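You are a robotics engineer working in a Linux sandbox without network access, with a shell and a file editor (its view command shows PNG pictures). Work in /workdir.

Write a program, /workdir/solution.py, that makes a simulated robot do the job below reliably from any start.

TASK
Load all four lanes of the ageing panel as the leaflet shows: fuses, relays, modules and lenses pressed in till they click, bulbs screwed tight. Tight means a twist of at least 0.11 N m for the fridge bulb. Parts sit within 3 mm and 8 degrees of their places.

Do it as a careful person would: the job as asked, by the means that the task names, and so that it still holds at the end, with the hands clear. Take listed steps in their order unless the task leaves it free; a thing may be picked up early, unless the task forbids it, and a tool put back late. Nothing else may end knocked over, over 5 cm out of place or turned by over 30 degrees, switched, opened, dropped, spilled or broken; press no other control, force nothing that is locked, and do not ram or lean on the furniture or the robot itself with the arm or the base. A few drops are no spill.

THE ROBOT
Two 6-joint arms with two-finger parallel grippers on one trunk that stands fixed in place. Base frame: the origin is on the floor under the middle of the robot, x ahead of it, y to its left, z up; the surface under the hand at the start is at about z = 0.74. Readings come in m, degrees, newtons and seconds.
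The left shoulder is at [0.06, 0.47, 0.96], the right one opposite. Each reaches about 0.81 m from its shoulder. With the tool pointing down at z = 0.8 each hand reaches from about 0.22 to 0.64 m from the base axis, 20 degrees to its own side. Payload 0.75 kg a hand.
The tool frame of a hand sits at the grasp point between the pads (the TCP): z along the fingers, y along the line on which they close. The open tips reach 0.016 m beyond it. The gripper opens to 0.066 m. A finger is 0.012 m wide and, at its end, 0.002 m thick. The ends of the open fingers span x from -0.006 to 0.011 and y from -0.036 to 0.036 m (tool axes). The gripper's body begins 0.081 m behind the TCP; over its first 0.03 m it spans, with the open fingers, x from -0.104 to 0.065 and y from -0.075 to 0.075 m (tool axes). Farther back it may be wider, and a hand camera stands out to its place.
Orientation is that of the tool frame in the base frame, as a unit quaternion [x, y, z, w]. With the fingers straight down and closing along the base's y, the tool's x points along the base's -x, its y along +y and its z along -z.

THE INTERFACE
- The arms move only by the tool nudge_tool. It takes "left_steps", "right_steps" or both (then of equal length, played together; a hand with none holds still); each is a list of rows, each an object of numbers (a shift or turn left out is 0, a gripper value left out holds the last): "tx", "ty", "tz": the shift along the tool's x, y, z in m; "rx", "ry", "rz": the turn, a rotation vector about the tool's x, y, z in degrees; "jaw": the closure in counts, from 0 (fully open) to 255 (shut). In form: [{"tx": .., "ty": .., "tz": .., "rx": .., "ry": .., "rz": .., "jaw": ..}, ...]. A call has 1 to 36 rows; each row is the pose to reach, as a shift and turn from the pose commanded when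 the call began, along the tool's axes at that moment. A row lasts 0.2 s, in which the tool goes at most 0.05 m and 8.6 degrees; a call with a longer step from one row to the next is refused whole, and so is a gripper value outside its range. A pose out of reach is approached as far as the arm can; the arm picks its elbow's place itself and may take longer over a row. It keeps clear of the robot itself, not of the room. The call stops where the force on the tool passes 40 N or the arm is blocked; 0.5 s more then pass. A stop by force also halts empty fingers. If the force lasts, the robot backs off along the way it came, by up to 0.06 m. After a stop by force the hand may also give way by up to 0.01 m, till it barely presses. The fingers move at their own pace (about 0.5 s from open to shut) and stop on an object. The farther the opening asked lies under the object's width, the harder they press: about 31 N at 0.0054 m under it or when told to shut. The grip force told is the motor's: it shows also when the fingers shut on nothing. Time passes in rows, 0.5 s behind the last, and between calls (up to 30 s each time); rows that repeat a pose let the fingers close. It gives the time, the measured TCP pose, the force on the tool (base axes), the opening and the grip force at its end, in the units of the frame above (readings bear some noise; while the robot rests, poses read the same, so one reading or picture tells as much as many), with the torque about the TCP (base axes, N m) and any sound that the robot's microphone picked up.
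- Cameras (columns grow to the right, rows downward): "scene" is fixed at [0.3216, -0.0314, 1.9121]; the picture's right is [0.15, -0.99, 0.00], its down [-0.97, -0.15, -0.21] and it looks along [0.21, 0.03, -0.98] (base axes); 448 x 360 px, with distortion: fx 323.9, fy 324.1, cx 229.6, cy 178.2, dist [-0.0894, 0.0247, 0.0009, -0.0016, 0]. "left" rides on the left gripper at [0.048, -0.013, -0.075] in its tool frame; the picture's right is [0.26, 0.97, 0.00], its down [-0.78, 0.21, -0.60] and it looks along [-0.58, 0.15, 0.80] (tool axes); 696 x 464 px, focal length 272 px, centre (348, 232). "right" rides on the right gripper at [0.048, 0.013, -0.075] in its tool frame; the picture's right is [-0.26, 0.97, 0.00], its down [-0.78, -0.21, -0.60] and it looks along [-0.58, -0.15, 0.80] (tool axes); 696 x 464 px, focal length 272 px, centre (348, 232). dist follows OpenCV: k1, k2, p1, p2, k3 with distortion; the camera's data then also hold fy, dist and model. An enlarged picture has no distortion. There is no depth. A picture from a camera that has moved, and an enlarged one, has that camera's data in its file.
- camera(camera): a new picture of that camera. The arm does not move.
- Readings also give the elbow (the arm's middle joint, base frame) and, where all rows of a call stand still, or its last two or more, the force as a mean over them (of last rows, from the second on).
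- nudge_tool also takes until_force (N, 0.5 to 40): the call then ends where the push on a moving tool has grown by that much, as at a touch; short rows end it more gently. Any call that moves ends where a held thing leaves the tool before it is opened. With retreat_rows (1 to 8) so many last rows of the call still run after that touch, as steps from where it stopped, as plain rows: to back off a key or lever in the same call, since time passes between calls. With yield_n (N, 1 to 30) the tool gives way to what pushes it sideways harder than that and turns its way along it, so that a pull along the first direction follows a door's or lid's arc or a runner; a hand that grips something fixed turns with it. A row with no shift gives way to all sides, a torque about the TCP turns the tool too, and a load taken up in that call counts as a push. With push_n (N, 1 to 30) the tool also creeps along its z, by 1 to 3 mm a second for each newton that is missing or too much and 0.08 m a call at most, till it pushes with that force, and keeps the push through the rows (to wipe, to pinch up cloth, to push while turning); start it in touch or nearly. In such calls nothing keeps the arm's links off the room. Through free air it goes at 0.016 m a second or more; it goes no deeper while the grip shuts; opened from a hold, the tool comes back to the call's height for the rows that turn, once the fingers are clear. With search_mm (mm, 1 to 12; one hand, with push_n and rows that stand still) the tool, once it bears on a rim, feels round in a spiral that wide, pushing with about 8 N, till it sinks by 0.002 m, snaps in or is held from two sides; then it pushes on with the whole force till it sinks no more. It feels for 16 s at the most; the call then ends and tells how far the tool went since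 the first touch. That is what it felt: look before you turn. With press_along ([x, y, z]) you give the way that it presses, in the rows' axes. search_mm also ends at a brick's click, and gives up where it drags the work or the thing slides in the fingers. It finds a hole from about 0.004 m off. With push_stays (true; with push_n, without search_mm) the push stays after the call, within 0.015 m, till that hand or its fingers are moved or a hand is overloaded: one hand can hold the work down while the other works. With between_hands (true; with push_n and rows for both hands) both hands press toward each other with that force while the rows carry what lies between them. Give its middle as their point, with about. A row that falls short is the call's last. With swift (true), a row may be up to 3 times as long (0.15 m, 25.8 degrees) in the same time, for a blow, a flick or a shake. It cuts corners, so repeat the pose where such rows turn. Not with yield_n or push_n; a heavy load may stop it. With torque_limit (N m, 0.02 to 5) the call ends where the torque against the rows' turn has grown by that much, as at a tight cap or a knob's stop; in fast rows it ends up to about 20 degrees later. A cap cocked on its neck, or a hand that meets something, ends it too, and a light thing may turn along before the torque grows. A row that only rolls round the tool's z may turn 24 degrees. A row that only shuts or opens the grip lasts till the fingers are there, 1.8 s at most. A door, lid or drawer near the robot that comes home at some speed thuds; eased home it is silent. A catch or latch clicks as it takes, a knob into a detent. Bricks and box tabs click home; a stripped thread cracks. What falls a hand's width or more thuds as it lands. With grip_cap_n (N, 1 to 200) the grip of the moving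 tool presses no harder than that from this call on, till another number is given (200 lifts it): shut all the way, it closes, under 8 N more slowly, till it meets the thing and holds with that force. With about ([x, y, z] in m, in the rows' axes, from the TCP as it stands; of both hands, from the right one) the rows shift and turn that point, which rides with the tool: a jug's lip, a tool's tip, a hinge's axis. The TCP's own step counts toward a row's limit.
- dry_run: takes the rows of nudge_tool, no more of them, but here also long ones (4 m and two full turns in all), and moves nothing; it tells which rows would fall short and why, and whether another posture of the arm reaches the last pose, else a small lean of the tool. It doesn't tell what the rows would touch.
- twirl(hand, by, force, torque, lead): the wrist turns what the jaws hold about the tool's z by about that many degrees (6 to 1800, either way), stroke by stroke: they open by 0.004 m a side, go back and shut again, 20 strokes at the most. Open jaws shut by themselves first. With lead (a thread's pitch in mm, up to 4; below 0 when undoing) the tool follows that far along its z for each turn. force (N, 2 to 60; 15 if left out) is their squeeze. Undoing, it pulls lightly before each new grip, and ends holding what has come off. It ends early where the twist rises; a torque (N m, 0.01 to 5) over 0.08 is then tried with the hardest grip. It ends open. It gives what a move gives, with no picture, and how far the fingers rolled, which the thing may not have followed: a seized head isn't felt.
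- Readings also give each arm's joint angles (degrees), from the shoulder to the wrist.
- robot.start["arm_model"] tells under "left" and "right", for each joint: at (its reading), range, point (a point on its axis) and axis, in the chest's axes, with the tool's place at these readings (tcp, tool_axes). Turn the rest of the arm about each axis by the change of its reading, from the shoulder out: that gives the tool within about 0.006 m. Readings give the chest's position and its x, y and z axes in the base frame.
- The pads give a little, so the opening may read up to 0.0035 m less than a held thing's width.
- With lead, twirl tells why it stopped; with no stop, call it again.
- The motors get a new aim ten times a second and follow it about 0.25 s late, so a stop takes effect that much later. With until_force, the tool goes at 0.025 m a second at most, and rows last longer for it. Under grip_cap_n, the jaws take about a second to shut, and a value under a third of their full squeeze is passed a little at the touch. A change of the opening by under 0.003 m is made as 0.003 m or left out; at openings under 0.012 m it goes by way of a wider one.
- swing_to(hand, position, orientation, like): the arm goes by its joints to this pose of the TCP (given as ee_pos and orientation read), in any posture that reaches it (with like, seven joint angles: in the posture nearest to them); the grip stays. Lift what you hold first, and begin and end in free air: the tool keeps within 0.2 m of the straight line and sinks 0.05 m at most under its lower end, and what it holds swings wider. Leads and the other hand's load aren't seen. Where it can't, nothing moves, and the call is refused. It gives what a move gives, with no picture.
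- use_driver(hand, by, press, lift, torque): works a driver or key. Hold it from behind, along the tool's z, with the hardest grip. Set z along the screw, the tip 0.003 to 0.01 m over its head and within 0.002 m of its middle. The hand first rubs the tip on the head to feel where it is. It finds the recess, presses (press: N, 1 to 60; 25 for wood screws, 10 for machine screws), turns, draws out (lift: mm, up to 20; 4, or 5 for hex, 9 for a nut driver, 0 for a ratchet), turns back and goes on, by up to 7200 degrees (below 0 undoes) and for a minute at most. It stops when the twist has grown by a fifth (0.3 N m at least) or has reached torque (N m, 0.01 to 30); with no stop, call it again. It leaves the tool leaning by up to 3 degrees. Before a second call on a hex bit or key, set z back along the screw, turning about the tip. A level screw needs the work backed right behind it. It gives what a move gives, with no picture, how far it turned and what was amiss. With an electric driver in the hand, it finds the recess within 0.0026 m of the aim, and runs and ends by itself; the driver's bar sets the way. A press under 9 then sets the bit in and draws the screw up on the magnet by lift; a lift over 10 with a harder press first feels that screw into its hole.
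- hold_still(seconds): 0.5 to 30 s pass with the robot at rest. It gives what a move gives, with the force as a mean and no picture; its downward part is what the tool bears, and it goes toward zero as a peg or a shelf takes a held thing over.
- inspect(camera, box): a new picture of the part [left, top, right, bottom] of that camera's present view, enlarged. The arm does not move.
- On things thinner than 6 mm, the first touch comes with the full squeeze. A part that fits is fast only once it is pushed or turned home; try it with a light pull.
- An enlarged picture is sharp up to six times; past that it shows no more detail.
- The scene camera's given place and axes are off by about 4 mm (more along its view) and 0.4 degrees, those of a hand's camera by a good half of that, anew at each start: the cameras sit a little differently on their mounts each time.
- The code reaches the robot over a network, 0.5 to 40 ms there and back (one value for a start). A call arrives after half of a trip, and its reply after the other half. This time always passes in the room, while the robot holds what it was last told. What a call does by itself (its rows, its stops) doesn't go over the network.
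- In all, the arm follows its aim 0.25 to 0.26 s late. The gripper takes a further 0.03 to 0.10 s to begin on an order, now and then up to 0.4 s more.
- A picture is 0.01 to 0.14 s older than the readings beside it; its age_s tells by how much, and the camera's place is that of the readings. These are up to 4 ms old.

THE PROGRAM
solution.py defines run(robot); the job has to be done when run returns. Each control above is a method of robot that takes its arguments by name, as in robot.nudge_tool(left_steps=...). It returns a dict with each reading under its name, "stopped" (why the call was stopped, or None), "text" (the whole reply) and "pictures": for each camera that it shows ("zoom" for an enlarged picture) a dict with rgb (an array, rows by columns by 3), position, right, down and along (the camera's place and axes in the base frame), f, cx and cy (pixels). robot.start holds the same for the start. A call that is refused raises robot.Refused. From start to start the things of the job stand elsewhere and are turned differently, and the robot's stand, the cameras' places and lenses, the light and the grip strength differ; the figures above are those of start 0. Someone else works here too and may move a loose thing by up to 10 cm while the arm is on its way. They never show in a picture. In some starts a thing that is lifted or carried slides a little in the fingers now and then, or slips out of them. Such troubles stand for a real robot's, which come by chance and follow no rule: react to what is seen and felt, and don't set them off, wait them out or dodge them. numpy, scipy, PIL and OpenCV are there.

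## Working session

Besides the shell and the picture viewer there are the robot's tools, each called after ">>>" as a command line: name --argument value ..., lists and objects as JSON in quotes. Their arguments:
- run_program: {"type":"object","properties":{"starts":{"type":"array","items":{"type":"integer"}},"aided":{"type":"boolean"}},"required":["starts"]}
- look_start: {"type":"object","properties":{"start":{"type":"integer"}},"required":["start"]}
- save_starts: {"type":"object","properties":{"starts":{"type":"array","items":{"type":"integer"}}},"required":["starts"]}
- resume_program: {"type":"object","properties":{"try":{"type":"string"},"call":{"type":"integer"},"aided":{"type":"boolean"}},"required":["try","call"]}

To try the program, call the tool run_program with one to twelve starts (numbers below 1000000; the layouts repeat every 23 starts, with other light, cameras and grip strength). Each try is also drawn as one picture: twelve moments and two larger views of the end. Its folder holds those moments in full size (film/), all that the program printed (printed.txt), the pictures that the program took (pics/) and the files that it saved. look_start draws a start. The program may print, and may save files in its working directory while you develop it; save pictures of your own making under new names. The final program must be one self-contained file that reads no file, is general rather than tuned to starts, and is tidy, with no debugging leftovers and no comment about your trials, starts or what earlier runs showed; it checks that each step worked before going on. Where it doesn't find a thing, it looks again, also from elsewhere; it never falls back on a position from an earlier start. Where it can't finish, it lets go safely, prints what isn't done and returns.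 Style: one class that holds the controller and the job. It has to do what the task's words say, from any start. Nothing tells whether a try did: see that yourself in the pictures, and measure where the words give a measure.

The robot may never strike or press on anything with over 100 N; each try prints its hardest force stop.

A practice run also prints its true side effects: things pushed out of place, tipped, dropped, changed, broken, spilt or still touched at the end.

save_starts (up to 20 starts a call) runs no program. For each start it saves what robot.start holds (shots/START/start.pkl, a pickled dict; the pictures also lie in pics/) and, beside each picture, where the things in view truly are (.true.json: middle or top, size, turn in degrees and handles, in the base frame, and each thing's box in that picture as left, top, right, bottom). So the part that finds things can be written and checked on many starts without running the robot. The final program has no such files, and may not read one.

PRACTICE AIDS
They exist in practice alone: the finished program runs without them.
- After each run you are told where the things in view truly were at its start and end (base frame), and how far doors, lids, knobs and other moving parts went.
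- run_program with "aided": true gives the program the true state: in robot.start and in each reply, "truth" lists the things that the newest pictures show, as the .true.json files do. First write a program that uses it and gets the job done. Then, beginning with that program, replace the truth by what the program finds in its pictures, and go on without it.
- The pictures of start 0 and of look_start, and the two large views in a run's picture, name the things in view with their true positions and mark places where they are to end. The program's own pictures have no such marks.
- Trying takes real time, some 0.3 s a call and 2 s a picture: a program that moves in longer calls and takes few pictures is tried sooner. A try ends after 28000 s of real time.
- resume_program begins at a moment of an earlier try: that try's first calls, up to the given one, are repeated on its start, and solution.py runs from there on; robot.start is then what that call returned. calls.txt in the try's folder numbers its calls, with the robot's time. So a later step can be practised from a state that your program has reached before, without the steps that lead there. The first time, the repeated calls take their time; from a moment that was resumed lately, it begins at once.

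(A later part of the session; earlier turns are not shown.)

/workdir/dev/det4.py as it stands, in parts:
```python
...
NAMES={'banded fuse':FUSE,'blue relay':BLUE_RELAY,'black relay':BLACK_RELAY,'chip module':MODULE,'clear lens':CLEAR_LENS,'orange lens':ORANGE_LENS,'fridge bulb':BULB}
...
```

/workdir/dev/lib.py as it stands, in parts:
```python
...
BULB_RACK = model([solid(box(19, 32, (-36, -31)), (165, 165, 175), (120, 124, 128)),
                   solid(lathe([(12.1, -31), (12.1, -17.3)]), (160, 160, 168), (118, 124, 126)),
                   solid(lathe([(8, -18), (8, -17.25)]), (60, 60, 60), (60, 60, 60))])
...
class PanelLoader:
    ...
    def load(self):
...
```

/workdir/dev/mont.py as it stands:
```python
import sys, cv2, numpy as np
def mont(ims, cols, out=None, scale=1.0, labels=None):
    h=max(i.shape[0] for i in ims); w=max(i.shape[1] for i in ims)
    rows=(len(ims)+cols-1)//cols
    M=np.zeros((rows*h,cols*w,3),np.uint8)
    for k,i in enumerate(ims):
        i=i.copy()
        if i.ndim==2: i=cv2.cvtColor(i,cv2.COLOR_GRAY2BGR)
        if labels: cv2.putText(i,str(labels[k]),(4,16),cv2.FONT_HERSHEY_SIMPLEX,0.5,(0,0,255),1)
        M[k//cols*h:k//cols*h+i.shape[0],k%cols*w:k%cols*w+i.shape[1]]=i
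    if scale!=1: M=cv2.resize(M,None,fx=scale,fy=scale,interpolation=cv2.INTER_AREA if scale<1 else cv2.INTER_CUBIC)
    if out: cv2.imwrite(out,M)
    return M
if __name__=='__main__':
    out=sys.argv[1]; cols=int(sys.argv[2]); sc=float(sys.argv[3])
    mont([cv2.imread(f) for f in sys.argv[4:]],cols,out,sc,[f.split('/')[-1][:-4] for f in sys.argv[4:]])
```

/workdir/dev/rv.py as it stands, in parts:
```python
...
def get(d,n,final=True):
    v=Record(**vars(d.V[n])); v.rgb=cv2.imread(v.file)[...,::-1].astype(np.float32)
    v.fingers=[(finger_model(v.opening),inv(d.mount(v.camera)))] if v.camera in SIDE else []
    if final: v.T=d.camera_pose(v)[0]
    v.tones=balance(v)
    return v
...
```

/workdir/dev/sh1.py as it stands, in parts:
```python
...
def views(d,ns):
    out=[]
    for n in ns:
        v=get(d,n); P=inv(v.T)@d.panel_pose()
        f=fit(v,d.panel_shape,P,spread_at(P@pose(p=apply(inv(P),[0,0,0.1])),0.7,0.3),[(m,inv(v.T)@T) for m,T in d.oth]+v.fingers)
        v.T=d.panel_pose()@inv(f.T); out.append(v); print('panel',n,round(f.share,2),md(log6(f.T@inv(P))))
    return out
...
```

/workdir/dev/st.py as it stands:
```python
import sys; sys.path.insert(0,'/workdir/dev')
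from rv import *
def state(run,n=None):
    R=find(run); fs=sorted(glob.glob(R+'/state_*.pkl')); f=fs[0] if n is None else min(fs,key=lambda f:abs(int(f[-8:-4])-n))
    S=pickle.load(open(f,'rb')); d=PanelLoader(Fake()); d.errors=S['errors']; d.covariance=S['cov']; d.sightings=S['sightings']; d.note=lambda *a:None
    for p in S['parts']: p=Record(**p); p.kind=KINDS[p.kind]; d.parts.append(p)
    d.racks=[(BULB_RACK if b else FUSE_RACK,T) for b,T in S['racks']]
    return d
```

```bash
cd /workdir && ls runs | tail -8; ls runs/*041* | head; cat dev/rv.py | head -40; cat > dev/t42.py <<'EOF'
from st import *
d=state('41:7',158)
for p in d.parts: print(p.kind.name,(p.T[:3,3]*1e3).round(1),p.T[:3,2].round(2),p.socket,p.home)
for r,T in d.racks: print('rack',r is BULB_RACK,(T[:3,3]*1e3).round(1),T[:3,2].round(2))
EOF
PYTHONPATH=dev python3 dev/t42.py
```

```text
040_start11
040_start13
040_start7
040_start8
041_start11
041_start13
041_start6
041_start7
runs/041_start11:
calls.txt
dev.txt
film
film.png
pics
printed.txt
solution.py
state.pkl
state_0045.pkl
import sys,glob,os; sys.path.insert(0,os.path.dirname(__file__))
from lib import *
from mont import mont
def find(run):
    if os.path.isdir(str(run)): return run
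    if run in('last',None): return sorted(glob.glob('/workdir/runs/*'))[-1]
    a=str(run).split(':'); return sorted(glob.glob('/workdir/runs/%03d_*%s'%(int(a[0]),'start'+a[1] if len(a)>1 else '')))[-1]
class Fake:
    def __init__(s): s.start=pickle.load(open('/workdir/shots/0/start.pkl','rb'))
def load(run):
    R=find(run); S=pickle.load(open(R+'/state.pkl','rb')); fs=sorted(glob.glob(R+'/pics/*.png'),key=lambda f:int(os.path.basename(f).split('_')[0])); fs=fs[len(fs)-len(S["views"]):]
    d=PanelLoader(Fake()); d.errors=S['errors']; d.covariance=S['cov']; d.sightings=S['sightings']; d.V={}; d.S=S
    for v,f in zip(S["views"],fs): v=Record(**v); v.file=f; d.V[v.n]=v
    return d
def get(d,n,final=True):
    v=Record(**vars(d.V[n])); v.rgb=cv2.imread(v.file)[...,::-1].astype(np.float32)
    v.fingers=[(finger_model(v.opening),inv(d.mount(v.camera)))] if v.camera in SIDE else []
    if final: v.T=d.camera_pose(v)[0]
    v.tones=balance(v)
    return v
def draw(view,res,scale=1):
    im=np.clip(view.rgb[...,::-1],0,255).astype(np.uint8).copy()
    if scale!=1: im=cv2.resize(im,None,fx=scale,fy=scale,interpolation=cv2.INTER_CUBIC)
    for r in res:
        uv=(r.edge.uv+0.5)*scale-0.5
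        for p,h in zip(uv,getattr(r.edge,'hit',np.zeros(len(uv)))):
            cv2.circle(im,(int(p[0]*16),int(p[1]*16)),14,(255,255,0) if h else (255,0,255),-1,cv2.LINE_AA,4)
    return im
if __name__=='__main__':
    # rv.py run cols scale [crop] n n n
    d=load(sys.argv[1]); a=sys.argv[4:]; crop=a and a[0]=='c'; a=a[1:] if crop else a; ims=[]; ns=[]
    for n in map(int,a):
        n=min(d.V,key=lambda k:abs(k-n-0.1)); im=cv2.imread(d.V[n].file); ns.append(n)
        if crop and d.V[n].camera in SIDE: im=im[40:340,148:548]
        ims.append(im)
    mont(ims,int(sys.argv[2]),'/workdir/v/a.png',float(sys.argv[3]),ns)Traceback (most recent call last):
  File "/workdir/dev/t42.py", line 1, in <module>
    from st import *
  File "/workdir/dev/st.py", line 2, in <module>
    from rv import *
  File "/workdir/dev/rv.py", line 2, in <module>
    from lib import *
  File "/workdir/dev/lib.py", line 4, in <module>
    import cv2
ModuleNotFoundError: No module named 'cv2'
```

```bash
cd /workdir && echo $PYTHONPATH; python3 dev/t42.py; grep -n "PLAN\|=====\|TROUBLE" runs/041_start7/dev.txt | cut -c1-200
```

```text
bulb [683.8 206.8 776. ] [ 0. -0.  1.] None False
bulb [680.2 264.6 776. ] [ 0. -0.  1.] None False
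bulb [687.3 148.9 776. ] [ 0. -0.  1.] None False
clear lens [ 558.4 -307.5  751.3] [ 0. -0.  1.] None False
clear lens [ 680.1 -324.7  751.3] [ 0. -0.  1.] None False
bulb [690.8  91.1 776. ] [ 0. -0.  1.] None False
black relay [430.3 123.5 758. ] [ 0. -0.  1.] None False
blue relay [422.6 214.9 758. ] [ 0. -0.  1.] None False
module [ 409.7 -450.3  746.5] [ 0. -0.  1.] None False
module [ 506.8 -379.   746.5] [ 0. -0.  1.] None False
module [ 447.7 -499.6  746.5] [ 0. -0.  1.] None False
black relay [481.7 148.4 758. ] [ 0. -0.  1.] None False
fuse [ 517.3 -202.6  775.3] [-0. -0.  1.] 3 True
fuse [545.2 267.5 753.3] [ 0. -0.  1.] None False
fuse [536.6 325.4 753.3] [ 0. -0.  1.] None False
fuse [ 516.6 -132.5  774.8] [-0.02 -0.01  1.  ] 2 True
orange lens [529.2 294.8 751.3] [ 0. -0.  1.] None False
blue relay [360.8 215.5 758. ] [ 0. -0.  1.] None False
orange lens [ 622.7 -534.7  751.3] [ 0. -0.  1.] None False
module [ 369.9 -267.6  746.5] [ 0. -0.  1.] None False
rack True [683.8 206.8 776. ] [ 0. -0.  1.]
rack True [680.2 264.6 776. ] [ 0. -0.  1.]
rack True [687.3 148.9 776. ] [ 0. -0.  1.]
rack True [690.8  91.1 776. ] [ 0. -0.  1.]
rack False [562.5 152.6 753.3] [ 0. -0.  1.]
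rack False [545.2 267.5 753.3] [ 0. -0.  1.]
rack False [536.6 325.4 753.3] [ 0. -0.  1.]
rack False [553.8 212.6 753.3] [ 0. -0.  1.]
39:   ===== fuse 3
40:PLAN fuse left cost 13.3 from [0.562 0.153 0.753] yaw 8 lean 40 q [42, 50, 79, -54, 35, 91] to 0 [0.514 0.007 0.781] yaw -90 lean 40 q [36, 58, 56, 45, 47, -80]
74:PLAN fuse right cost 4.2 from [0.514 0.006 0.781] yaw 90 lean 40 q [35, 60, 50, 46, 51, -73] to 3 [ 0.516 -0.203  0.775] yaw 90 lean 40 q [14, 43, 87, 58, 51, -108]
165:   ===== fuse 2
166:PLAN fuse left cost 13.3 from [0.554 0.213 0.753] yaw 9 lean 40 q [37, 44, 92, -64, 29, 100] to 0 [0.515 0.008 0.781] yaw -89 lean 40 q [36, 58, 56, 45, 47, -80]
195:PLAN fuse right cost 3.7 from [0.515 0.007 0.781] yaw 90 lean 40 q [35, 60, 52, 48, 50, -74] to 2 [ 0.516 -0.132  0.775] yaw 91 lean 40 q [22, 47, 80, 57, 49, -99]
229:   ===== fuse 1
230:PLAN none
234:   ===== fuse 0
235:PLAN fuse left cost 3.4 from [0.545 0.267 0.753] yaw 8 lean 35 q [30, 39, 101, -60, 23, 91] to 0 [0.515 0.008 0.775] yaw -89 lean 35 q [37, 60, 51, 37, 50, -73]
282:   ===== blue relay 3
283:PLAN blue relay left cost 9.0 from [0.423 0.215 0.758] yaw -116 lean 15 q [28, 34, 98, 22, 47, -103] to None [0.35  0.    0.758] yaw -90 lean 15 q [55, 45, 77, 14, 44, -44]
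300:PLAN blue relay right cost 1.5 from [0.349 0.001 0.757] yaw 90 lean 20 q [52, 43, 82, 24, 40, -47] to 3 [ 0.559 -0.202  0.783] yaw 91 lean 20 q [19, 49, 66, 27, 60, -77]
353:   ===== black relay 2
354:PLAN black relay right cost 4.2 from [0.431 0.124 0.758] yaw 72 lean 45 q [52, 60, 57, 40, 23, -44] to 2 [ 0.559 -0.132  0.783] yaw 91 lean 45 q [18, 53, 67, 59, 56, -98]
451:   ===== black relay 1
452:PLAN black relay left cost 10.7 from [0.482 0.149 0.758] yaw -66 lean 15 q [34, 41, 84, 14, 40, -42] to None [0.35  0.    0.758] yaw -0 lean 15 q [63, 48, 70, -15, 54, 70]
476:PLAN black relay right cost 3.2 from [0.351 0.002 0.757] yaw 91 lean 35 q [48, 41, 93, 58, 28, -83] to 1 [ 0.558 -0.062  0.782] yaw 1 lean 35 q [45, 55, 59, -30, 47, 69]
522:   ===== blue relay 0
523:PLAN blue relay left cost 8.9 from [0.361 0.215 0.758] yaw -120 lean 50 q [16, 39, 108, 58, 62, -146] to 0 [0.557 0.008 0.782] yaw -89 lean 50 q [31, 65, 45, 57, 51, -89]
611:   TROUBLE home
613:PLAN blue relay left cost 7.5 from [0.557 0.007 0.786] yaw 3 lean 50 q [54, 61, 54, -57, 44, 94] to 0 [0.558 0.008 0.782] yaw 1 lean 50 q [54, 63, 50, -55, 47, 85]
628:   TROUBLE carry
632:PLAN blue relay left cost 11.6 from [0.557 0.    0.78 ] yaw 2 lean 35 q [48, 55, 63, -38, 24, 87] to 0 [0.558 0.008 0.782] yaw 1 lean 40 q [52, 65, 40, -37, 53, 68]
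643:   TROUBLE carry
647:PLAN blue relay left cost 18.5 from [0.552 0.001 0.787] yaw -3 lean 33 q [47, 53, 65, -28, 22, 73] to None [0.35  0.    0.758] yaw -0 lean 10 q [61, 50, 67, -9, 57, 64]
663:   TROUBLE carry
667:PLAN blue relay left cost 18.2 from [0.55  0.003 0.789] yaw -80 lean 31 q [42, 52, 65, 15, 22, -57] to None [0.35  0.    0.758] yaw -90 lean 10 q [56, 47, 72, 9, 51, -39]
689:PLAN blue relay left cost 6.7 from [0.353 0.013 0.749] yaw 3 lean 45 q [73, 49, 84, -58, 51, 115] to 0 [0.558 0.008 0.782] yaw 1 lean 45 q [53, 64, 46, -46, 49, 76]
701:   TROUBLE carry
```

```bash
cd /workdir && cat dev/det4.py; ls shots/7 shots/7/pics; python3 - <<'EOF'
import json
for t in json.load(open('/workdir/shots/7/pics/000_scene.true.json')) if True else []:
    print(t if not isinstance(t,dict) else (t['name'],t.get('centre'),t.get('yaw')))
EOF
sed -n 1,40p runs/041_start7/dev.txt | cut -c1-160; cat runs/041_start7/calls.txt | sed -n 1,50p
```

```text
import sys; sys.path.insert(0,'/workdir/dev')
from rv import *
NAMES={'banded fuse':FUSE,'blue relay':BLUE_RELAY,'black relay':BLACK_RELAY,'chip module':MODULE,'clear lens':CLEAR_LENS,'orange lens':ORANGE_LENS,'fridge bulb':BULB}
runs=sorted(sum([glob.glob('/workdir/runs/%s*'%p) for p in sys.argv[2:]],[]))
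if sys.argv[1]!='all': runs=runs[int(sys.argv[1])::2]
for R in runs:
    d=load(R); t0=time.time(); truth=[]; views=[]
    for n,v in d.V.items():
        if not (v.camera=='scene' and (v.tag=='tile' or '021' not in R and 26<n<47)): continue
        for t in v.truth or []:
            if t['name'] in NAMES and not any(np.allclose(t['centre'],u['centre'],atol=0.003) for u in truth): truth.append(t)
        views.append(get(d,n))
    d.overviews=lambda:[views]; got=[]; passes=[]; allfits=[]
    det=d.detect
    def detect(v,a):
        if v is views[0]: passes.append(len(d.parts))
        f=det(v,a); allfits.extend(f); return f
    d.detect=detect; ad=d.adopt
    def adopt(f,former):
        n=len(d.parts); ad(f,former)
        if len(d.parts)>n: got.append(f)
    d.adopt=adopt; d.survey()
    ok=lambda f:any(f.kind is NAMES[t['name']] and np.linalg.norm(f.T[:2,3]-t['centre'][:2])<0.016 for t in truth) and f.T[2,2]>0.9 or (f.kind is BULB and f.T[0,3]>0.6 and f.T[1,3]>0.08)
    print(R[14:],len(views),len(truth),'t',round(time.time()-t0),passes,len(d.parts),'low',[(round(float(f.score),2),f.kind.name) for f in sorted(got,key=lambda f:f.score)[:3]],'WRONG',[(f.kind.name,f.T[:2,3].round(2).tolist()) for f in got if not ok(f)],'false',[(round(float(f.score),2),f.kind.name) for f in sorted(allfits,key=lambda f:-f.score) if not ok(f)][:2],flush=True)
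    if os.environ.get('V'):
        print('   ',[(f.kind.name[:7],'%.2f %.2f'%(f.share,f.like)) for f in got])
        print('   missed',[(t['name'],t['centre'],[('%.2f %.2f'%(f.share,f.like)) for f in sorted(allfits,key=lambda f:-f.score) if f.kind is NAMES[t['name']] and np.linalg.norm(f.T[:2,3]-t['centre'][:2])<0.016][:3]) for t in truth if not any(np.linalg.norm(f.T[:2,3]-t['centre'][:2])<0.016 for f in got)])
        print('   false',[(f.kind.name[:7],'%.2f %.2f'%(f.share,f.like)) for f in sorted(allfits,key=lambda f:-f.score) if not ok(f)][:6])
shots/7:
pics
start.pkl

shots/7/pics:
000_left.json
000_left.png
000_left.true.json
000_right.json
000_right.png
000_right.true.json
000_scene.json
000_scene.png
000_scene.true.json
time_s
things
   #1 sw l 0  t 2.0 p 272.4 499.6 1000.9 F 5 0 3 M -0.02 0.17 -0.01 w 66.0 0.1 
   #2 sw r 0  t 5.3 p 80.3 -692.5 1000.8 F 0 -5 3 M 0.16 0.07 0.03 w 66.0 0.1 
   sight 3 panel ('0.94 847', array([-1.98, 15.05, -4.42,  0.71,  0.17, -0.21]))
   #4 sw l 0  t 7.6 p 424.2 49.3 918.7 F -5 6 0 M 0.13 0.13 0.07 w 66.0 0.0 
   sight 5 panel ('0.85 765', array([ 0.7 ,  2.07,  4.61,  0.06, -1.69, -0.59]))
   sight 5 fingers ('0.87 372', array([-0.48,  1.36,  2.49,  0.2 , -0.19,  0.26]))
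   #6 sw l 0  t 10.3 p 513.2 79.3 882.3 F -9 6 0 M -0.02 -0.16 0.06 w 66.0 0.1 
   sight 7 panel ('0.71 641', array([ 0.93, -0.12, -1.8 , -0.88,  0.05,  0.42]))
   sight 7 fingers ('0.83 360', array([ 0.13, -0.08,  0.09, -0.01, -0.09,  0.06]))
   #8 sw l 0  t 13.5 p 499.2 31.4 855.3 F 6 -9 -3 M 0.14 0.04 0.23 w 66.0 0.1 
   sight 9 panel ('0.81 729', array([-0.27, -0.43, -0.86, -0.  , -0.29, -0.35]))
   sight 9 fingers ('0.84 362', array([ 0.04,  0.07, -0.03,  0.06, -0.05, -0.02]))
   #10 sw l 0  t 16.4 p 553.2 53.6 850.6 F 7 -4 -3 M 0.12 0.04 -0.06 w 66.0 0.1 
   sight 11 panel ('0.80 718', array([-0.28,  0.26, -0.04,  0.12, -0.17, -0.21]))
   sight 11 fingers ('0.85 367', array([ 0.05,  0.07, -0.01,  0.05, -0.05, -0.01]))
   #12 sw l 0  t 18.9 p 281.5 497.5 1002.4 F 5 1 1 M 0.02 -0.23 0.04 w 66.0 0.0 
   #13 sw r 0  t 22.1 p 414.0 -190.5 916.9 F -6 -4 -1 M -0.05 0.16 -0.09 w 66.0 0.1 
   sight 14 panel ('0.88 788', array([-0.44,  6.33,  6.58,  3.24, -3.29,  6.05]))
   sight 14 fingers ('0.89 374', array([ 1.37,  0.14, -0.43, -0.19,  0.11, -0.17]))
   #15 sw r 0  t 24.8 p 479.4 -253.8 886.1 F 2 0 3 M -0.11 0.1 0.1 w 66.0 0.0 
   sight 16 panel ('0.84 758', array([-1.39,  0.97,  0.08, -0.45,  0.32,  0.03]))
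   sight 16 fingers ('0.86 367', array([-0.14, -0.01, -0.04, -0.01,  0.09,  0.01]))
   #17 sw r 0  t 28.0 p 509.1 -100.6 854.1 F -6 -6 3 M -0.07 0.06 -0.15 w 66.0 0.0 
   sight 18 panel ('0.87 782', array([-0.11, -0.36, -1.1 ,  0.38,  0.45,  0.25]))
   sight 18 fingers ('0.90 378', array([ 0.04, -0.01,  0.04,  0.02, -0.  , -0.02]))
   #19 sw r 0  t 29.9 p 424.1 -39.5 840.1 F -6 -9 1 M 0.08 -0.13 0.06 w 66.0 0.1 
   sight 20 panel ('0.85 768', array([-0.57, -0.83, -0.62,  0.05, -0.14, -0.07]))
   sight 20 fingers ('0.86 370', array([-0.  ,  0.05,  0.05,  0.06,  0.01, -0.01]))
   #21 sw r 0  t 33.1 p 523.9 -105.4 862.9 F 2 1 3 M -0.11 0.09 0.12 w 66.0 0.1 
   sight 22 panel ('0.91 823', array([-0.38,  0.72, -0.09, -0.02, -0.22, -0.07]))
   sight 22 fingers ('0.81 347', array([-0.05, -0.02,  0.07, -0.01,  0.05, -0.03]))
   #23 sw r 0  t 36.4 p 471.1 -239.1 834.9 F 8 5 -3 M -0.01 0.09 -0.07 w 66.0 0.0 
   sight 24 panel ('0.90 813', array([ 0.43,  0.08, -0.04, -0.05,  0.07,  0.11]))
   sight 24 fingers ('0.88 370', array([ 0.01,  0.04,  0.02,  0.02,  0.01, -0.  ]))
   #25 sw r 0  t 40.0 p 89.1 -694.2 1002.7 F 1 -6 1 M -0.18 0.03 -0.04 w 66.0 0.0 
   #26 nu l 5  t 41.5 p 276.6 498.0 1002.7 F 5 0 2 M 0.02 0.18 0.01 w 66.0 0.0 
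   #27 nu r 5  t 43.1 p 89.0 -691.4 1003.2 F 1 -5 2 M 0.07 0.1 0.01 w 66.0 0.1 
   NOTE sign -1
   ===== fuse 3
PLAN fuse left cost 13.3 from [0.562 0.153 0.753] yaw 8 lean 40 q [42, 50, 79, -54, 35, 91] to 0 [0.514 0.007 0.781] yaw -90 lean 40 q [36, 58, 56, 45, 47, -80]
1 2.0 s swing_to
2 5.3 s swing_to
3 5.4 s inspect
4 7.6 s swing_to
5 7.6 s camera
6 10.3 s swing_to
7 10.3 s camera
8 13.5 s swing_to
9 13.5 s camera
10 16.4 s swing_to
11 16.4 s camera
12 18.9 s swing_to
13 22.1 s swing_to
14 22.2 s camera
15 24.8 s swing_to
16 24.9 s camera
17 28.0 s swing_to
18 28.1 s camera
19 29.9 s swing_to
20 29.9 s camera
21 33.1 s swing_to
22 33.1 s camera
23 36.4 s swing_to
24 36.4 s camera
25 40.0 s swing_to
26 41.5 s nudge_tool
27 43.1 s nudge_tool
28 43.1 s inspect
29 43.2 s inspect
30 43.2 s inspect
31 43.2 s inspect
32 43.3 s inspect
33 43.3 s inspect
34 43.4 s inspect
35 43.4 s inspect
36 43.5 s inspect
37 43.5 s inspect
38 43.5 s inspect
39 43.6 s inspect
40 43.6 s inspect
41 43.6 s inspect
42 43.7 s inspect
43 43.7 s inspect
44 43.8 s inspect
45 43.8 s inspect
46 79.5 s nudge_tool
47 79.5 s camera
48 81.4 s nudge_tool
49 82.4 s nudge_tool
50 83.3 s nudge_tool
```

```bash
cd /workdir && V=1 python3 dev/det4.py all 041_start7 039_start7; python3 - <<'EOF'
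import json
for t in json.load(open('/workdir/shots/7/pics/000_scene.true.json'))['things']:
    print(t['name'],t.get('centre'),t.get('yaw'))
EOF
python3 dev/rv.py 41:7 6 0.6 28 29 30 31 32 33 34 35 36 37 38 39 40 41 42 43 44 45
```

```text
banded fuse [0.546, 0.323, 0.753] 8.0
banded fuse [0.554, 0.266, 0.753] 8.0
banded fuse [0.562, 0.21, 0.753] 8.0
banded fuse [0.571, 0.151, 0.753] 8.0
blue relay [0.369, 0.214, 0.758] -121.0
black relay [0.438, 0.122, 0.758] -108.0
black relay [0.489, 0.147, 0.758] -68.0
blue relay [0.431, 0.214, 0.758] -117.0
chip module [0.375, -0.268, 0.746] -77.0
chip module [0.511, -0.381, 0.746] -53.0
chip module [0.413, -0.451, 0.746] -91.0
chip module [0.45, -0.501, 0.746] -79.0
clear lens [0.685, -0.328, 0.751] -89.0
orange lens [0.713, -0.418, 0.751] -110.0
clear lens [0.563, -0.31, 0.751] -79.0
orange lens [0.626, -0.538, 0.751] -89.0Traceback (most recent call last):
  File "/workdir/dev/det4.py", line 22, in <module>
    d.adopt=adopt; d.survey()
                   ~~~~~~~~^^
  File "/workdir/dev/lib.py", line 1127, in survey
    self.travel(hand, ASIDE[hand])
    ~~~~~~~~~~~^^^^^^^^^^^^^^^^^^^
  File "/workdir/dev/lib.py", line 1046, in travel
    return self.follow(hand, way, opening)
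           ~~~~~~~~~~~^^^^^^^^^^^^^^^^^^^^
  File "/workdir/dev/lib.py", line 932, in follow
    return self.drive(hand, aims, opening, **options)
           ~~~~~~~~~~^^^^^^^^^^^^^^^^^^^^^^^^^^^^^^^^
  File "/workdir/dev/lib.py", line 914, in drive
    if self.send(hand, poses[k:k + 36], opening, **options)["stopped"]:
       ~~~~~~~~~^^^^^^^^^^^^^^^^^^^^^^^^^^^^^^^^^^^^^^^^^^^
  File "/workdir/dev/lib.py", line 898, in send
    self.reading = self.call("nudge_tool", **{hand + "_steps": rows}, **options)
                   ~~~~~~~~~^^^^^^^^^^^^^^^^^^^^^^^^^^^^^^^^^^^^^^^^^^^^^^^^^^^^
  File "/workdir/dev/lib.py", line 759, in call
    reply = getattr(self.robot, control)(**arguments)
            ~~~~~~~^^^^^^^^^^^^^^^^^^^^^
AttributeError: 'Fake' object has no attribute 'nudge_tool'
```

View /workdir/v/a.png

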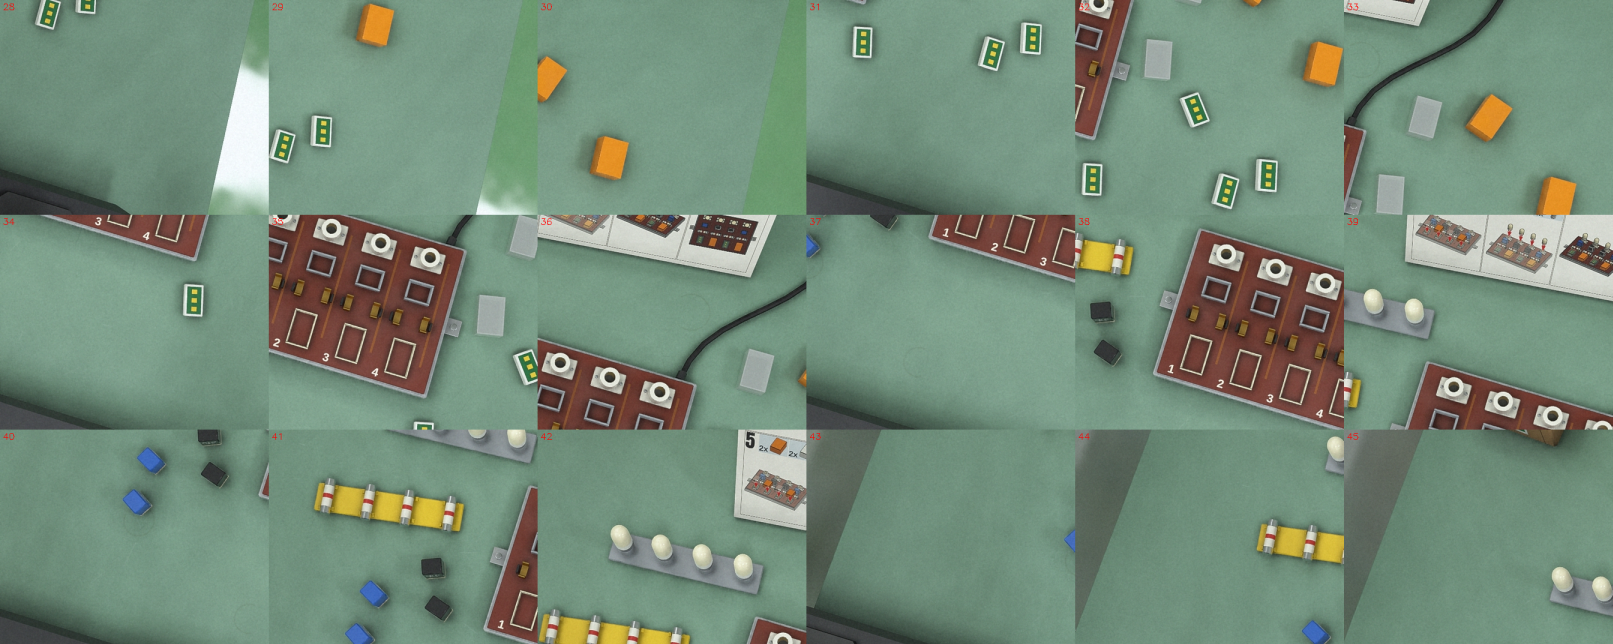

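```bash
cd /workdir && sed -i 's/d.overviews=lambda:\[views\];/d.travel=lambda *a:None; d.overviews=lambda:[views];/' dev/det4.py && python3 - <<'EOF'
s=open('/workdir/dev/det4.py').read()
s=s.replace("        views.append(get(d,n))\n","        views.append(get(d,n))\n    if not truth:\n        import json; truth=[t for t in json.load(open('/workdir/shots/%d/pics/000_scene.true.json'%(int(R.split('start')[1])%23)))['things'] if t['name'] in NAMES]\n")
open('/workdir/dev/det4.py','w').write(s)
EOF
V=1 python3 dev/det4.py all 041_start7 039_start7
```

```text
039_start7 18 17 t 25 [0] 20 low [(1.03, 'module'), (1.25, 'blue relay'), (1.32, 'fuse')] WRONG [] false [(1.21, 'orange lens'), (1.18, 'orange lens')]
    [('bulb', '1.00 0.74'), ('bulb', '1.00 0.73'), ('bulb', '1.00 0.73'), ('bulb', '1.00 0.70'), ('clear l', '1.00 0.70'), ('black r', '0.95 0.74'), ('clear l', '1.00 0.68'), ('blue re', '0.90 0.77'), ('module', '1.00 0.52'), ('module', '0.99 0.52'), ('module', '0.98 0.46'), ('black r', '0.78 0.65'), ('fuse', '0.89 0.49'), ('orange ', '0.84 0.58'), ('fuse', '0.86 0.49'), ('orange ', '0.85 0.53'), ('fuse', '0.81 0.50'), ('fuse', '0.81 0.46'), ('blue re', '0.54 0.71'), ('module', '0.98 0.05')]
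   missed []
   false [('orange ', '0.69 0.52'), ('orange ', '0.64 0.54'), ('orange ', '0.60 0.55'), ('orange ', '0.50 0.51'), ('orange ', '0.50 0.51'), ('orange ', '0.64 0.32')]
041_start7 18 17 t 24 [0] 20 low [(1.01, 'module'), (1.14, 'orange lens'), (1.25, 'orange lens')] WRONG [('orange lens', [0.53, 0.3])] false [(1.25, 'orange lens'), (1.23, 'orange lens')]
    [('bulb', '1.00 0.70'), ('bulb', '1.00 0.69'), ('bulb', '1.00 0.69'), ('clear l', '1.00 0.71'), ('bulb', '1.00 0.65'), ('clear l', '1.00 0.70'), ('black r', '0.94 0.73'), ('blue re', '0.86 0.75'), ('module', '1.00 0.52'), ('module', '1.00 0.52'), ('module', '0.97 0.50'), ('fuse', '0.89 0.49'), ('black r', '0.78 0.64'), ('fuse', '0.86 0.47'), ('fuse', '0.82 0.50'), ('blue re', '0.59 0.75'), ('fuse', '0.81 0.45'), ('orange ', '0.69 0.56'), ('orange ', '0.75 0.39'), ('module', '0.99 0.02')]
   missed [('orange lens', [0.713, -0.418, 0.751], ['0.70 0.41'])]
   false [('orange ', '0.69 0.56'), ('orange ', '0.68 0.54'), ('orange ', '0.48 0.52'), ('orange ', '0.44 0.52'), ('orange ', '0.53 0.39'), ('orange ', '0.46 0.39')]
```

```bash
cd /workdir && sed -n 522,632p runs/041_start7/dev.txt | grep -v "sight\| al " | cut -c1-150
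```

```text
   ===== blue relay 0
PLAN blue relay left cost 8.9 from [0.361 0.215 0.758] yaw -120 lean 50 q [16, 39, 108, 58, 62, -146] to 0 [0.557 0.008 0.782] yaw -89 lean 50 q [31, 
   #358 nu r 33  t 545.5 p 299.1 -415.0 932.8 F 6 2 0 M -0.07 -0.15 0.02 w 38.9 0.1 
   #359 nu l 23  t 550.7 p 376.7 223.0 802.5 F -5 2 3 M 0.01 0.06 -0.2 w 32.9 0.1 
   find blue relay 0.87 0.68 [ 2.94 -1.08 -0.3  -0.    0.    2.43] at [363.9 214.4 757.7] [([0.369, 0.214, 0.758], -121.0, 0)]
   #361 nu l 7  t 552.8 p 379.3 222.4 772.5 F -4 0 3 M -0.06 0.11 -0.16 w 32.9 0.0 
   #362 nu l 1 {'grip_cap_n': 200} t 553.7 p 380.3 222.2 772.1 F -2 1 2 M -0.1 0.13 -0.14 w 20.9 29.5 
   held blue relay 0.92 0.73 [ 0.24 -0.72  0.46 -0.38  0.83  1.26] at [365.8 212.8 758.2] [([0.371, 0.213, 0.758], -119.0, 0)]
   #364 nu l 3  t 555.0 p 380.3 222.4 785.7 F 5 -1 -6 M 0.07 -0.11 0.17 w 20.9 29.4 
   #365 nu l 28  t 561.3 p 564.6 18.7 828.5 F -11 7 3 M 0.11 0.08 -0.16 w 20.9 29.2 
   held blue relay 0.96 0.66 [-0.03 -0.14 -0.1   0.07  0.07 -0.38] at [557.3   8.2 808.5] [([0.562, 0.008, 0.808], -91.0, 1)]
   #367 nu l 5  t 563.2 p 565.6 17.8 816.5 F -2 2 1 M 0.09 0.09 -0.16 w 20.9 28.6 
   held blue relay 0.94 0.69 [-0.56  0.44  0.09  0.83 -1.32 -0.36] at [557.8   7.6 796.7] [([0.564, 0.007, 0.796], -91.0, 1)]
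   #369 nu l 2  t 564.6 p 566.0 17.2 817.3 F 0 0 0 M 0.06 -0.02 -0.07 w 20.9 29.1 
   #370 nu l 5  t 566.1 p 565.3 18.4 810.7 F -11 7 8 M -0.01 -0.01 0.16 w 20.9 28.6 
   held blue relay 0.96 0.60 [-0.04  0.05  0.2   0.49  0.21 -0.19] at [557.3   8.2 791.1] [([0.563, 0.007, 0.791], -91.0, 0)]
   off [-0.04  0.95  8.58  1.18 -0.56 -0.04]
   #372 nu l 6  t 568.3 p 565.8 16.1 808.8 F 2 -2 20 M 0.02 0.24 -0.09 w 21.0 29.1 
   pressed 12 [ 0.8  -2.1  -2.04  0.55 -1.12 -0.46]
   held blue relay 0.90 0.56 [ 0.05 -0.12 -0.18  5.29  0.33  0.84] at [558.2   5.9 788.9] [([0.563, 0.005, 0.79], -91.0, 5)]
   after [ 0.35  0.7   6.98  7.08 -1.32  0.23]
   #374 nu l 6  t 570.4 p 564.5 12.3 805.4 F 6 -8 24 M -0.18 0.25 0.11 w 21.0 29.1 
   pressed 20 [-0.74 -3.22 -3.69  1.57 -2.06 -0.91]
   held blue relay 0.89 0.57 [-0.13  2.44  2.79 -3.43 -0.51 -0.1 ] at [557.2   5.1 788. ] [([0.562, 0.003, 0.787], -90.0, 16)]
   after [ 0.08 -1.32  6.4   5.22 -3.98 -0.71]
   #376 nu l 3  t 572.0 p 563.8 11.6 808.8 F -12 6 2 M -0.09 -0.09 0.18 w 21.0 29.2 
   #377 nu l 1  t 572.7 p 564.3 11.8 807.4 F 3 -1 0 M 0.05 0.05 -0.08 w 33.0 0.0 
   #378 nu l 6  t 574.5 p 564.0 13.2 843.2 F 11 -7 -4 M -0.03 0.0 0.09 w 33.0 0.1 
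   home blue relay 0.92 0.82 [-0.1  -0.99  3.7  15.61 -0.59  1.4 ] at [557.3   6.1 786.5] [([0.563, 0.002, 0.786], -90.0, 19)]
   #380 nu l 1  t 575.9 p 563.4 13.4 844.0 F 0 -1 -3 M -0.04 -0.09 0.14 w 3.9 0.0 
   #381 nu l 4  t 577.2 p 564.8 12.3 833.4 F -11 7 3 M 0.1 0.13 -0.16 w 3.9 0.0 
   #382 nu l 2  t 578.2 p 565.0 12.4 832.4 F -4 4 2 M 0.02 0.18 -0.13 w 3.9 0.1 
   #383 nu l 2  t 579.1 p 565.2 11.4 830.6 F 6 -4 0 M 0.06 0.03 -0.05 w 3.9 0.0 
   #384 nu l 5  t 580.6 p 562.2 8.7 827.7 F -11 6 5 M -0.06 -0.16 0.1 w 3.9 0.0 
   #385 nu l 6  t 582.4 p 549.4 -4.5 821.6 F -7 1 9 M 0.28 -0.17 0.23 w 3.9 0.2 
   pressed 12 [-12.56 -12.52  -6.17   1.19  -0.98  -2.36]
   #386 nu l 6  t 584.1 p 548.9 -4.6 820.9 F -2 -4 22 M -0.41 -0.18 0.14 w 4.4 0.8 
   pressed 19 [-12.71 -12.38  -6.89   1.87  -2.09  -2.84]
   #387 nu l 6  t 585.9 p 548.5 -4.3 820.6 F -8 -2 28 M -0.48 -0.37 0.24 w 4.8 2.9 
   pressed 24 [-12.91 -11.95  -7.19   2.25  -2.79  -3.43]
   #388 nu l 3  t 587.0 p 549.2 -2.9 822.5 F 7 -6 0 M 0.02 0.1 -0.15 w 3.9 0.1 
   #389 nu l 5  t 588.5 p 563.7 11.7 845.4 F 3 -1 -4 M 0.02 -0.18 0.13 w 3.9 0.0 
   #390 nu l 1  t 589.5 p 564.0 10.8 847.9 F 9 -6 -5 M 0.02 -0.12 0.16 w 39.9 0.0 
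   home blue relay 0.86 0.78 [ 0.58 -0.61  0.85  7.88  0.21 -0.06] at [558.    6.5 783.5] [([0.563, 0.005, 0.786], -90.0, 23)]
   #392 nu l 1  t 590.9 p 563.1 10.8 850.7 F -2 1 -4 M -0.12 -0.1 0.13 w 3.9 0.2 
   #393 nu l 6  t 592.6 p 563.5 11.4 829.0 F -12 7 3 M 0.07 0.04 -0.1 w 3.9 0.0 
   #394 nu l 2  t 593.6 p 563.8 10.5 828.4 F -5 4 3 M -0.02 0.17 -0.16 w 3.9 0.0 
   #395 nu l 5  t 595.1 p 561.4 7.6 827.2 F -6 2 6 M 0.04 0.09 -0.16 w 3.9 0.1 
   #396 nu l 6  t 596.9 p 549.7 -2.8 820.8 F -4 -1 13 M -0.29 -0.18 0.15 w 4.2 0.7 
   pressed 12 [-11.46  -9.66  -6.47   1.42  -0.98  -2.1 ]
   #397 nu l 6  t 598.6 p 549.7 -2.9 820.4 F 2 -6 22 M -0.35 -0.05 0.02 w 4.3 1.7 
   pressed 19 [-11.21  -9.57  -6.9    1.9   -1.72  -2.57]
   #398 nu l 6  t 600.3 p 549.3 -3.5 820.0 F 12 -14 25 M -0.34 0.04 -0.06 w 4.5 1.8 
   pressed 24 [-11.37 -10.04  -7.31   2.23  -2.52  -3.19]
   #399 nu l 3  t 601.5 p 549.8 -5.2 826.4 F -12 8 2 M -0.12 -0.09 0.12 w 3.9 0.0 
   #400 nu l 5  t 603.0 p 562.7 11.8 842.1 F 16 -9 -4 M 0.09 0.1 -0.14 w 3.9 0.0 
   #401 nu l 1  t 603.9 p 561.7 12.4 842.6 F -4 1 -4 M -0.12 -0.06 0.13 w 39.8 0.0 
   home blue relay 0.68 0.57 [-1.26 -0.23  4.02  4.9  -1.46  0.48] at [556.3   7.1 786.5] [([0.563, 0.0, 0.784], -90.0, 68)]
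   #403 nu l 1  t 605.6 p 562.2 11.9 844.0 F 8 -5 -2 M 0.13 0.11 -0.15 w 3.7 0.0 
   #404 nu l 4  t 606.9 p 563.3 11.6 835.1 F 1 0 2 M 0.14 0.07 -0.14 w 3.7 0.1 
   #405 nu l 5  t 608.5 p 560.5 13.6 822.3 F -13 8 1 M -0.09 -0.1 0.13 w 3.7 0.1 
   #406 nu l 6  t 610.2 p 561.3 15.1 817.4 F -2 1 16 M -0.14 0.02 0.09 w 3.4 0.1 
   pressed 12 [ 1.17  1.9  -4.94  1.1  -1.13 -0.3 ]
   #407 nu l 6  t 612.0 p 560.9 16.5 817.0 F -12 7 24 M -0.26 -0.06 0.22 w 3.4 0.0 
   pressed 19 [ 1.07  3.9  -5.44  2.41 -1.74 -0.96]
   #408 nu l 6  t 613.8 p 561.2 14.6 816.6 F 8 -6 29 M -0.3 0.12 0.02 w 3.4 0.1 
   pressed 24 [ 1.45  1.88 -5.84  2.14 -2.05 -1.1 ]
   #409 nu l 3  t 614.9 p 561.7 13.9 822.0 F -12 7 1 M -0.09 -0.1 0.14 w 3.7 0.1 
   #410 nu l 5  t 616.5 p 561.2 13.2 842.9 F 8 -5 -5 M 0.03 -0.21 0.11 w 3.7 0.1 
   #411 nu l 1  t 617.4 p 560.9 13.3 845.1 F 15 -9 -4 M 0.12 0.09 -0.13 w 39.7 0.1 
   home blue relay 0.70 0.50 [-0.93 -0.12  3.28 -5.75 -0.61  2.28] at [556.6   7.  785.8] [([0.563, 0.001, 0.784], -91.0, 68)]
   TROUBLE home
   TRUTH [('banded fuse', [0.521, 0.005, 0.775], -90.0, 12), ('banded fuse', [0.521, -0.136, 0.775], -90.0, 11), ('banded fuse', [0.521, -0.205, 0.775
PLAN blue relay left cost 7.5 from [0.557 0.007 0.786] yaw 3 lean 50 q [54, 61, 54, -57, 44, 94] to 0 [0.558 0.008 0.782] yaw 1 lean 50 q [54, 63, 50,
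   #414 nu l 23  t 623.3 p 546.0 7.5 833.4 F 1 -2 2 M 0.11 0.07 0.17 w 39.7 0.0 
   find blue relay 0.79 0.41 [  0.39  -6.7   -5.28 -17.11   1.44  -1.26] at [557.    0.3 780.5] [([0.563, 0.001, 0.784], -91.0, 68)]
   #416 nu l 4  t 625.6 p 548.0 21.6 834.5 F 9 -9 -5 M 0.11 0.04 0.18 w 39.7 0.0 
   #417 nu l 9  t 627.9 p 548.2 5.6 798.0 F -4 7 3 M -0.14 0.08 -0.1 w 39.7 0.1 
   #418 nu l 2  t 628.9 p 548.5 5.2 797.1 F -1 1 3 M 0.09 0.01 0.22 w 39.7 0.0 
   #419 nu l 2  t 629.8 p 546.2 3.2 793.1 F -6 8 4 M -0.08 0.01 -0.06 w 39.7 0.1 
   #420 nu l 2  t 630.7 p 546.9 4.6 793.5 F -2 4 2 M -0.16 0.04 -0.16 w 39.5 0.0 
   #421 nu l 1 {'grip_cap_n': 200} t 631.7 p 547.2 4.0 794.3 F -1 1 2 M 0.02 -0.06 0.0 w 34.9 29.2 
   TROUBLE carry
   TRUTH [('banded fuse', [0.521, 0.005, 0.775], -90.0, 12), ('banded fuse', [0.521, -0.136, 0.775], -90.0, 11), ('banded fuse', [0.521, -0.205, 0.775
   #423 nu l 1  t 632.6 p 547.3 4.0 794.2 F -1 2 1 M -0.03 0.02 -0.05 w 38.9 0.0 
   #424 nu l 7  t 634.7 p 547.2 3.9 833.5 F 6 -8 -5 M -0.08 -0.06 -0.17 w 38.9 0.0 
PLAN blue relay left cost 11.6 from [0.557 0.    0.78 ] yaw 2 lean 35 q [48, 55, 63, -38, 24, 87] to 0 [0.558 0.008 0.782] yaw 1 lean 40 q [52, 65, 40
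```

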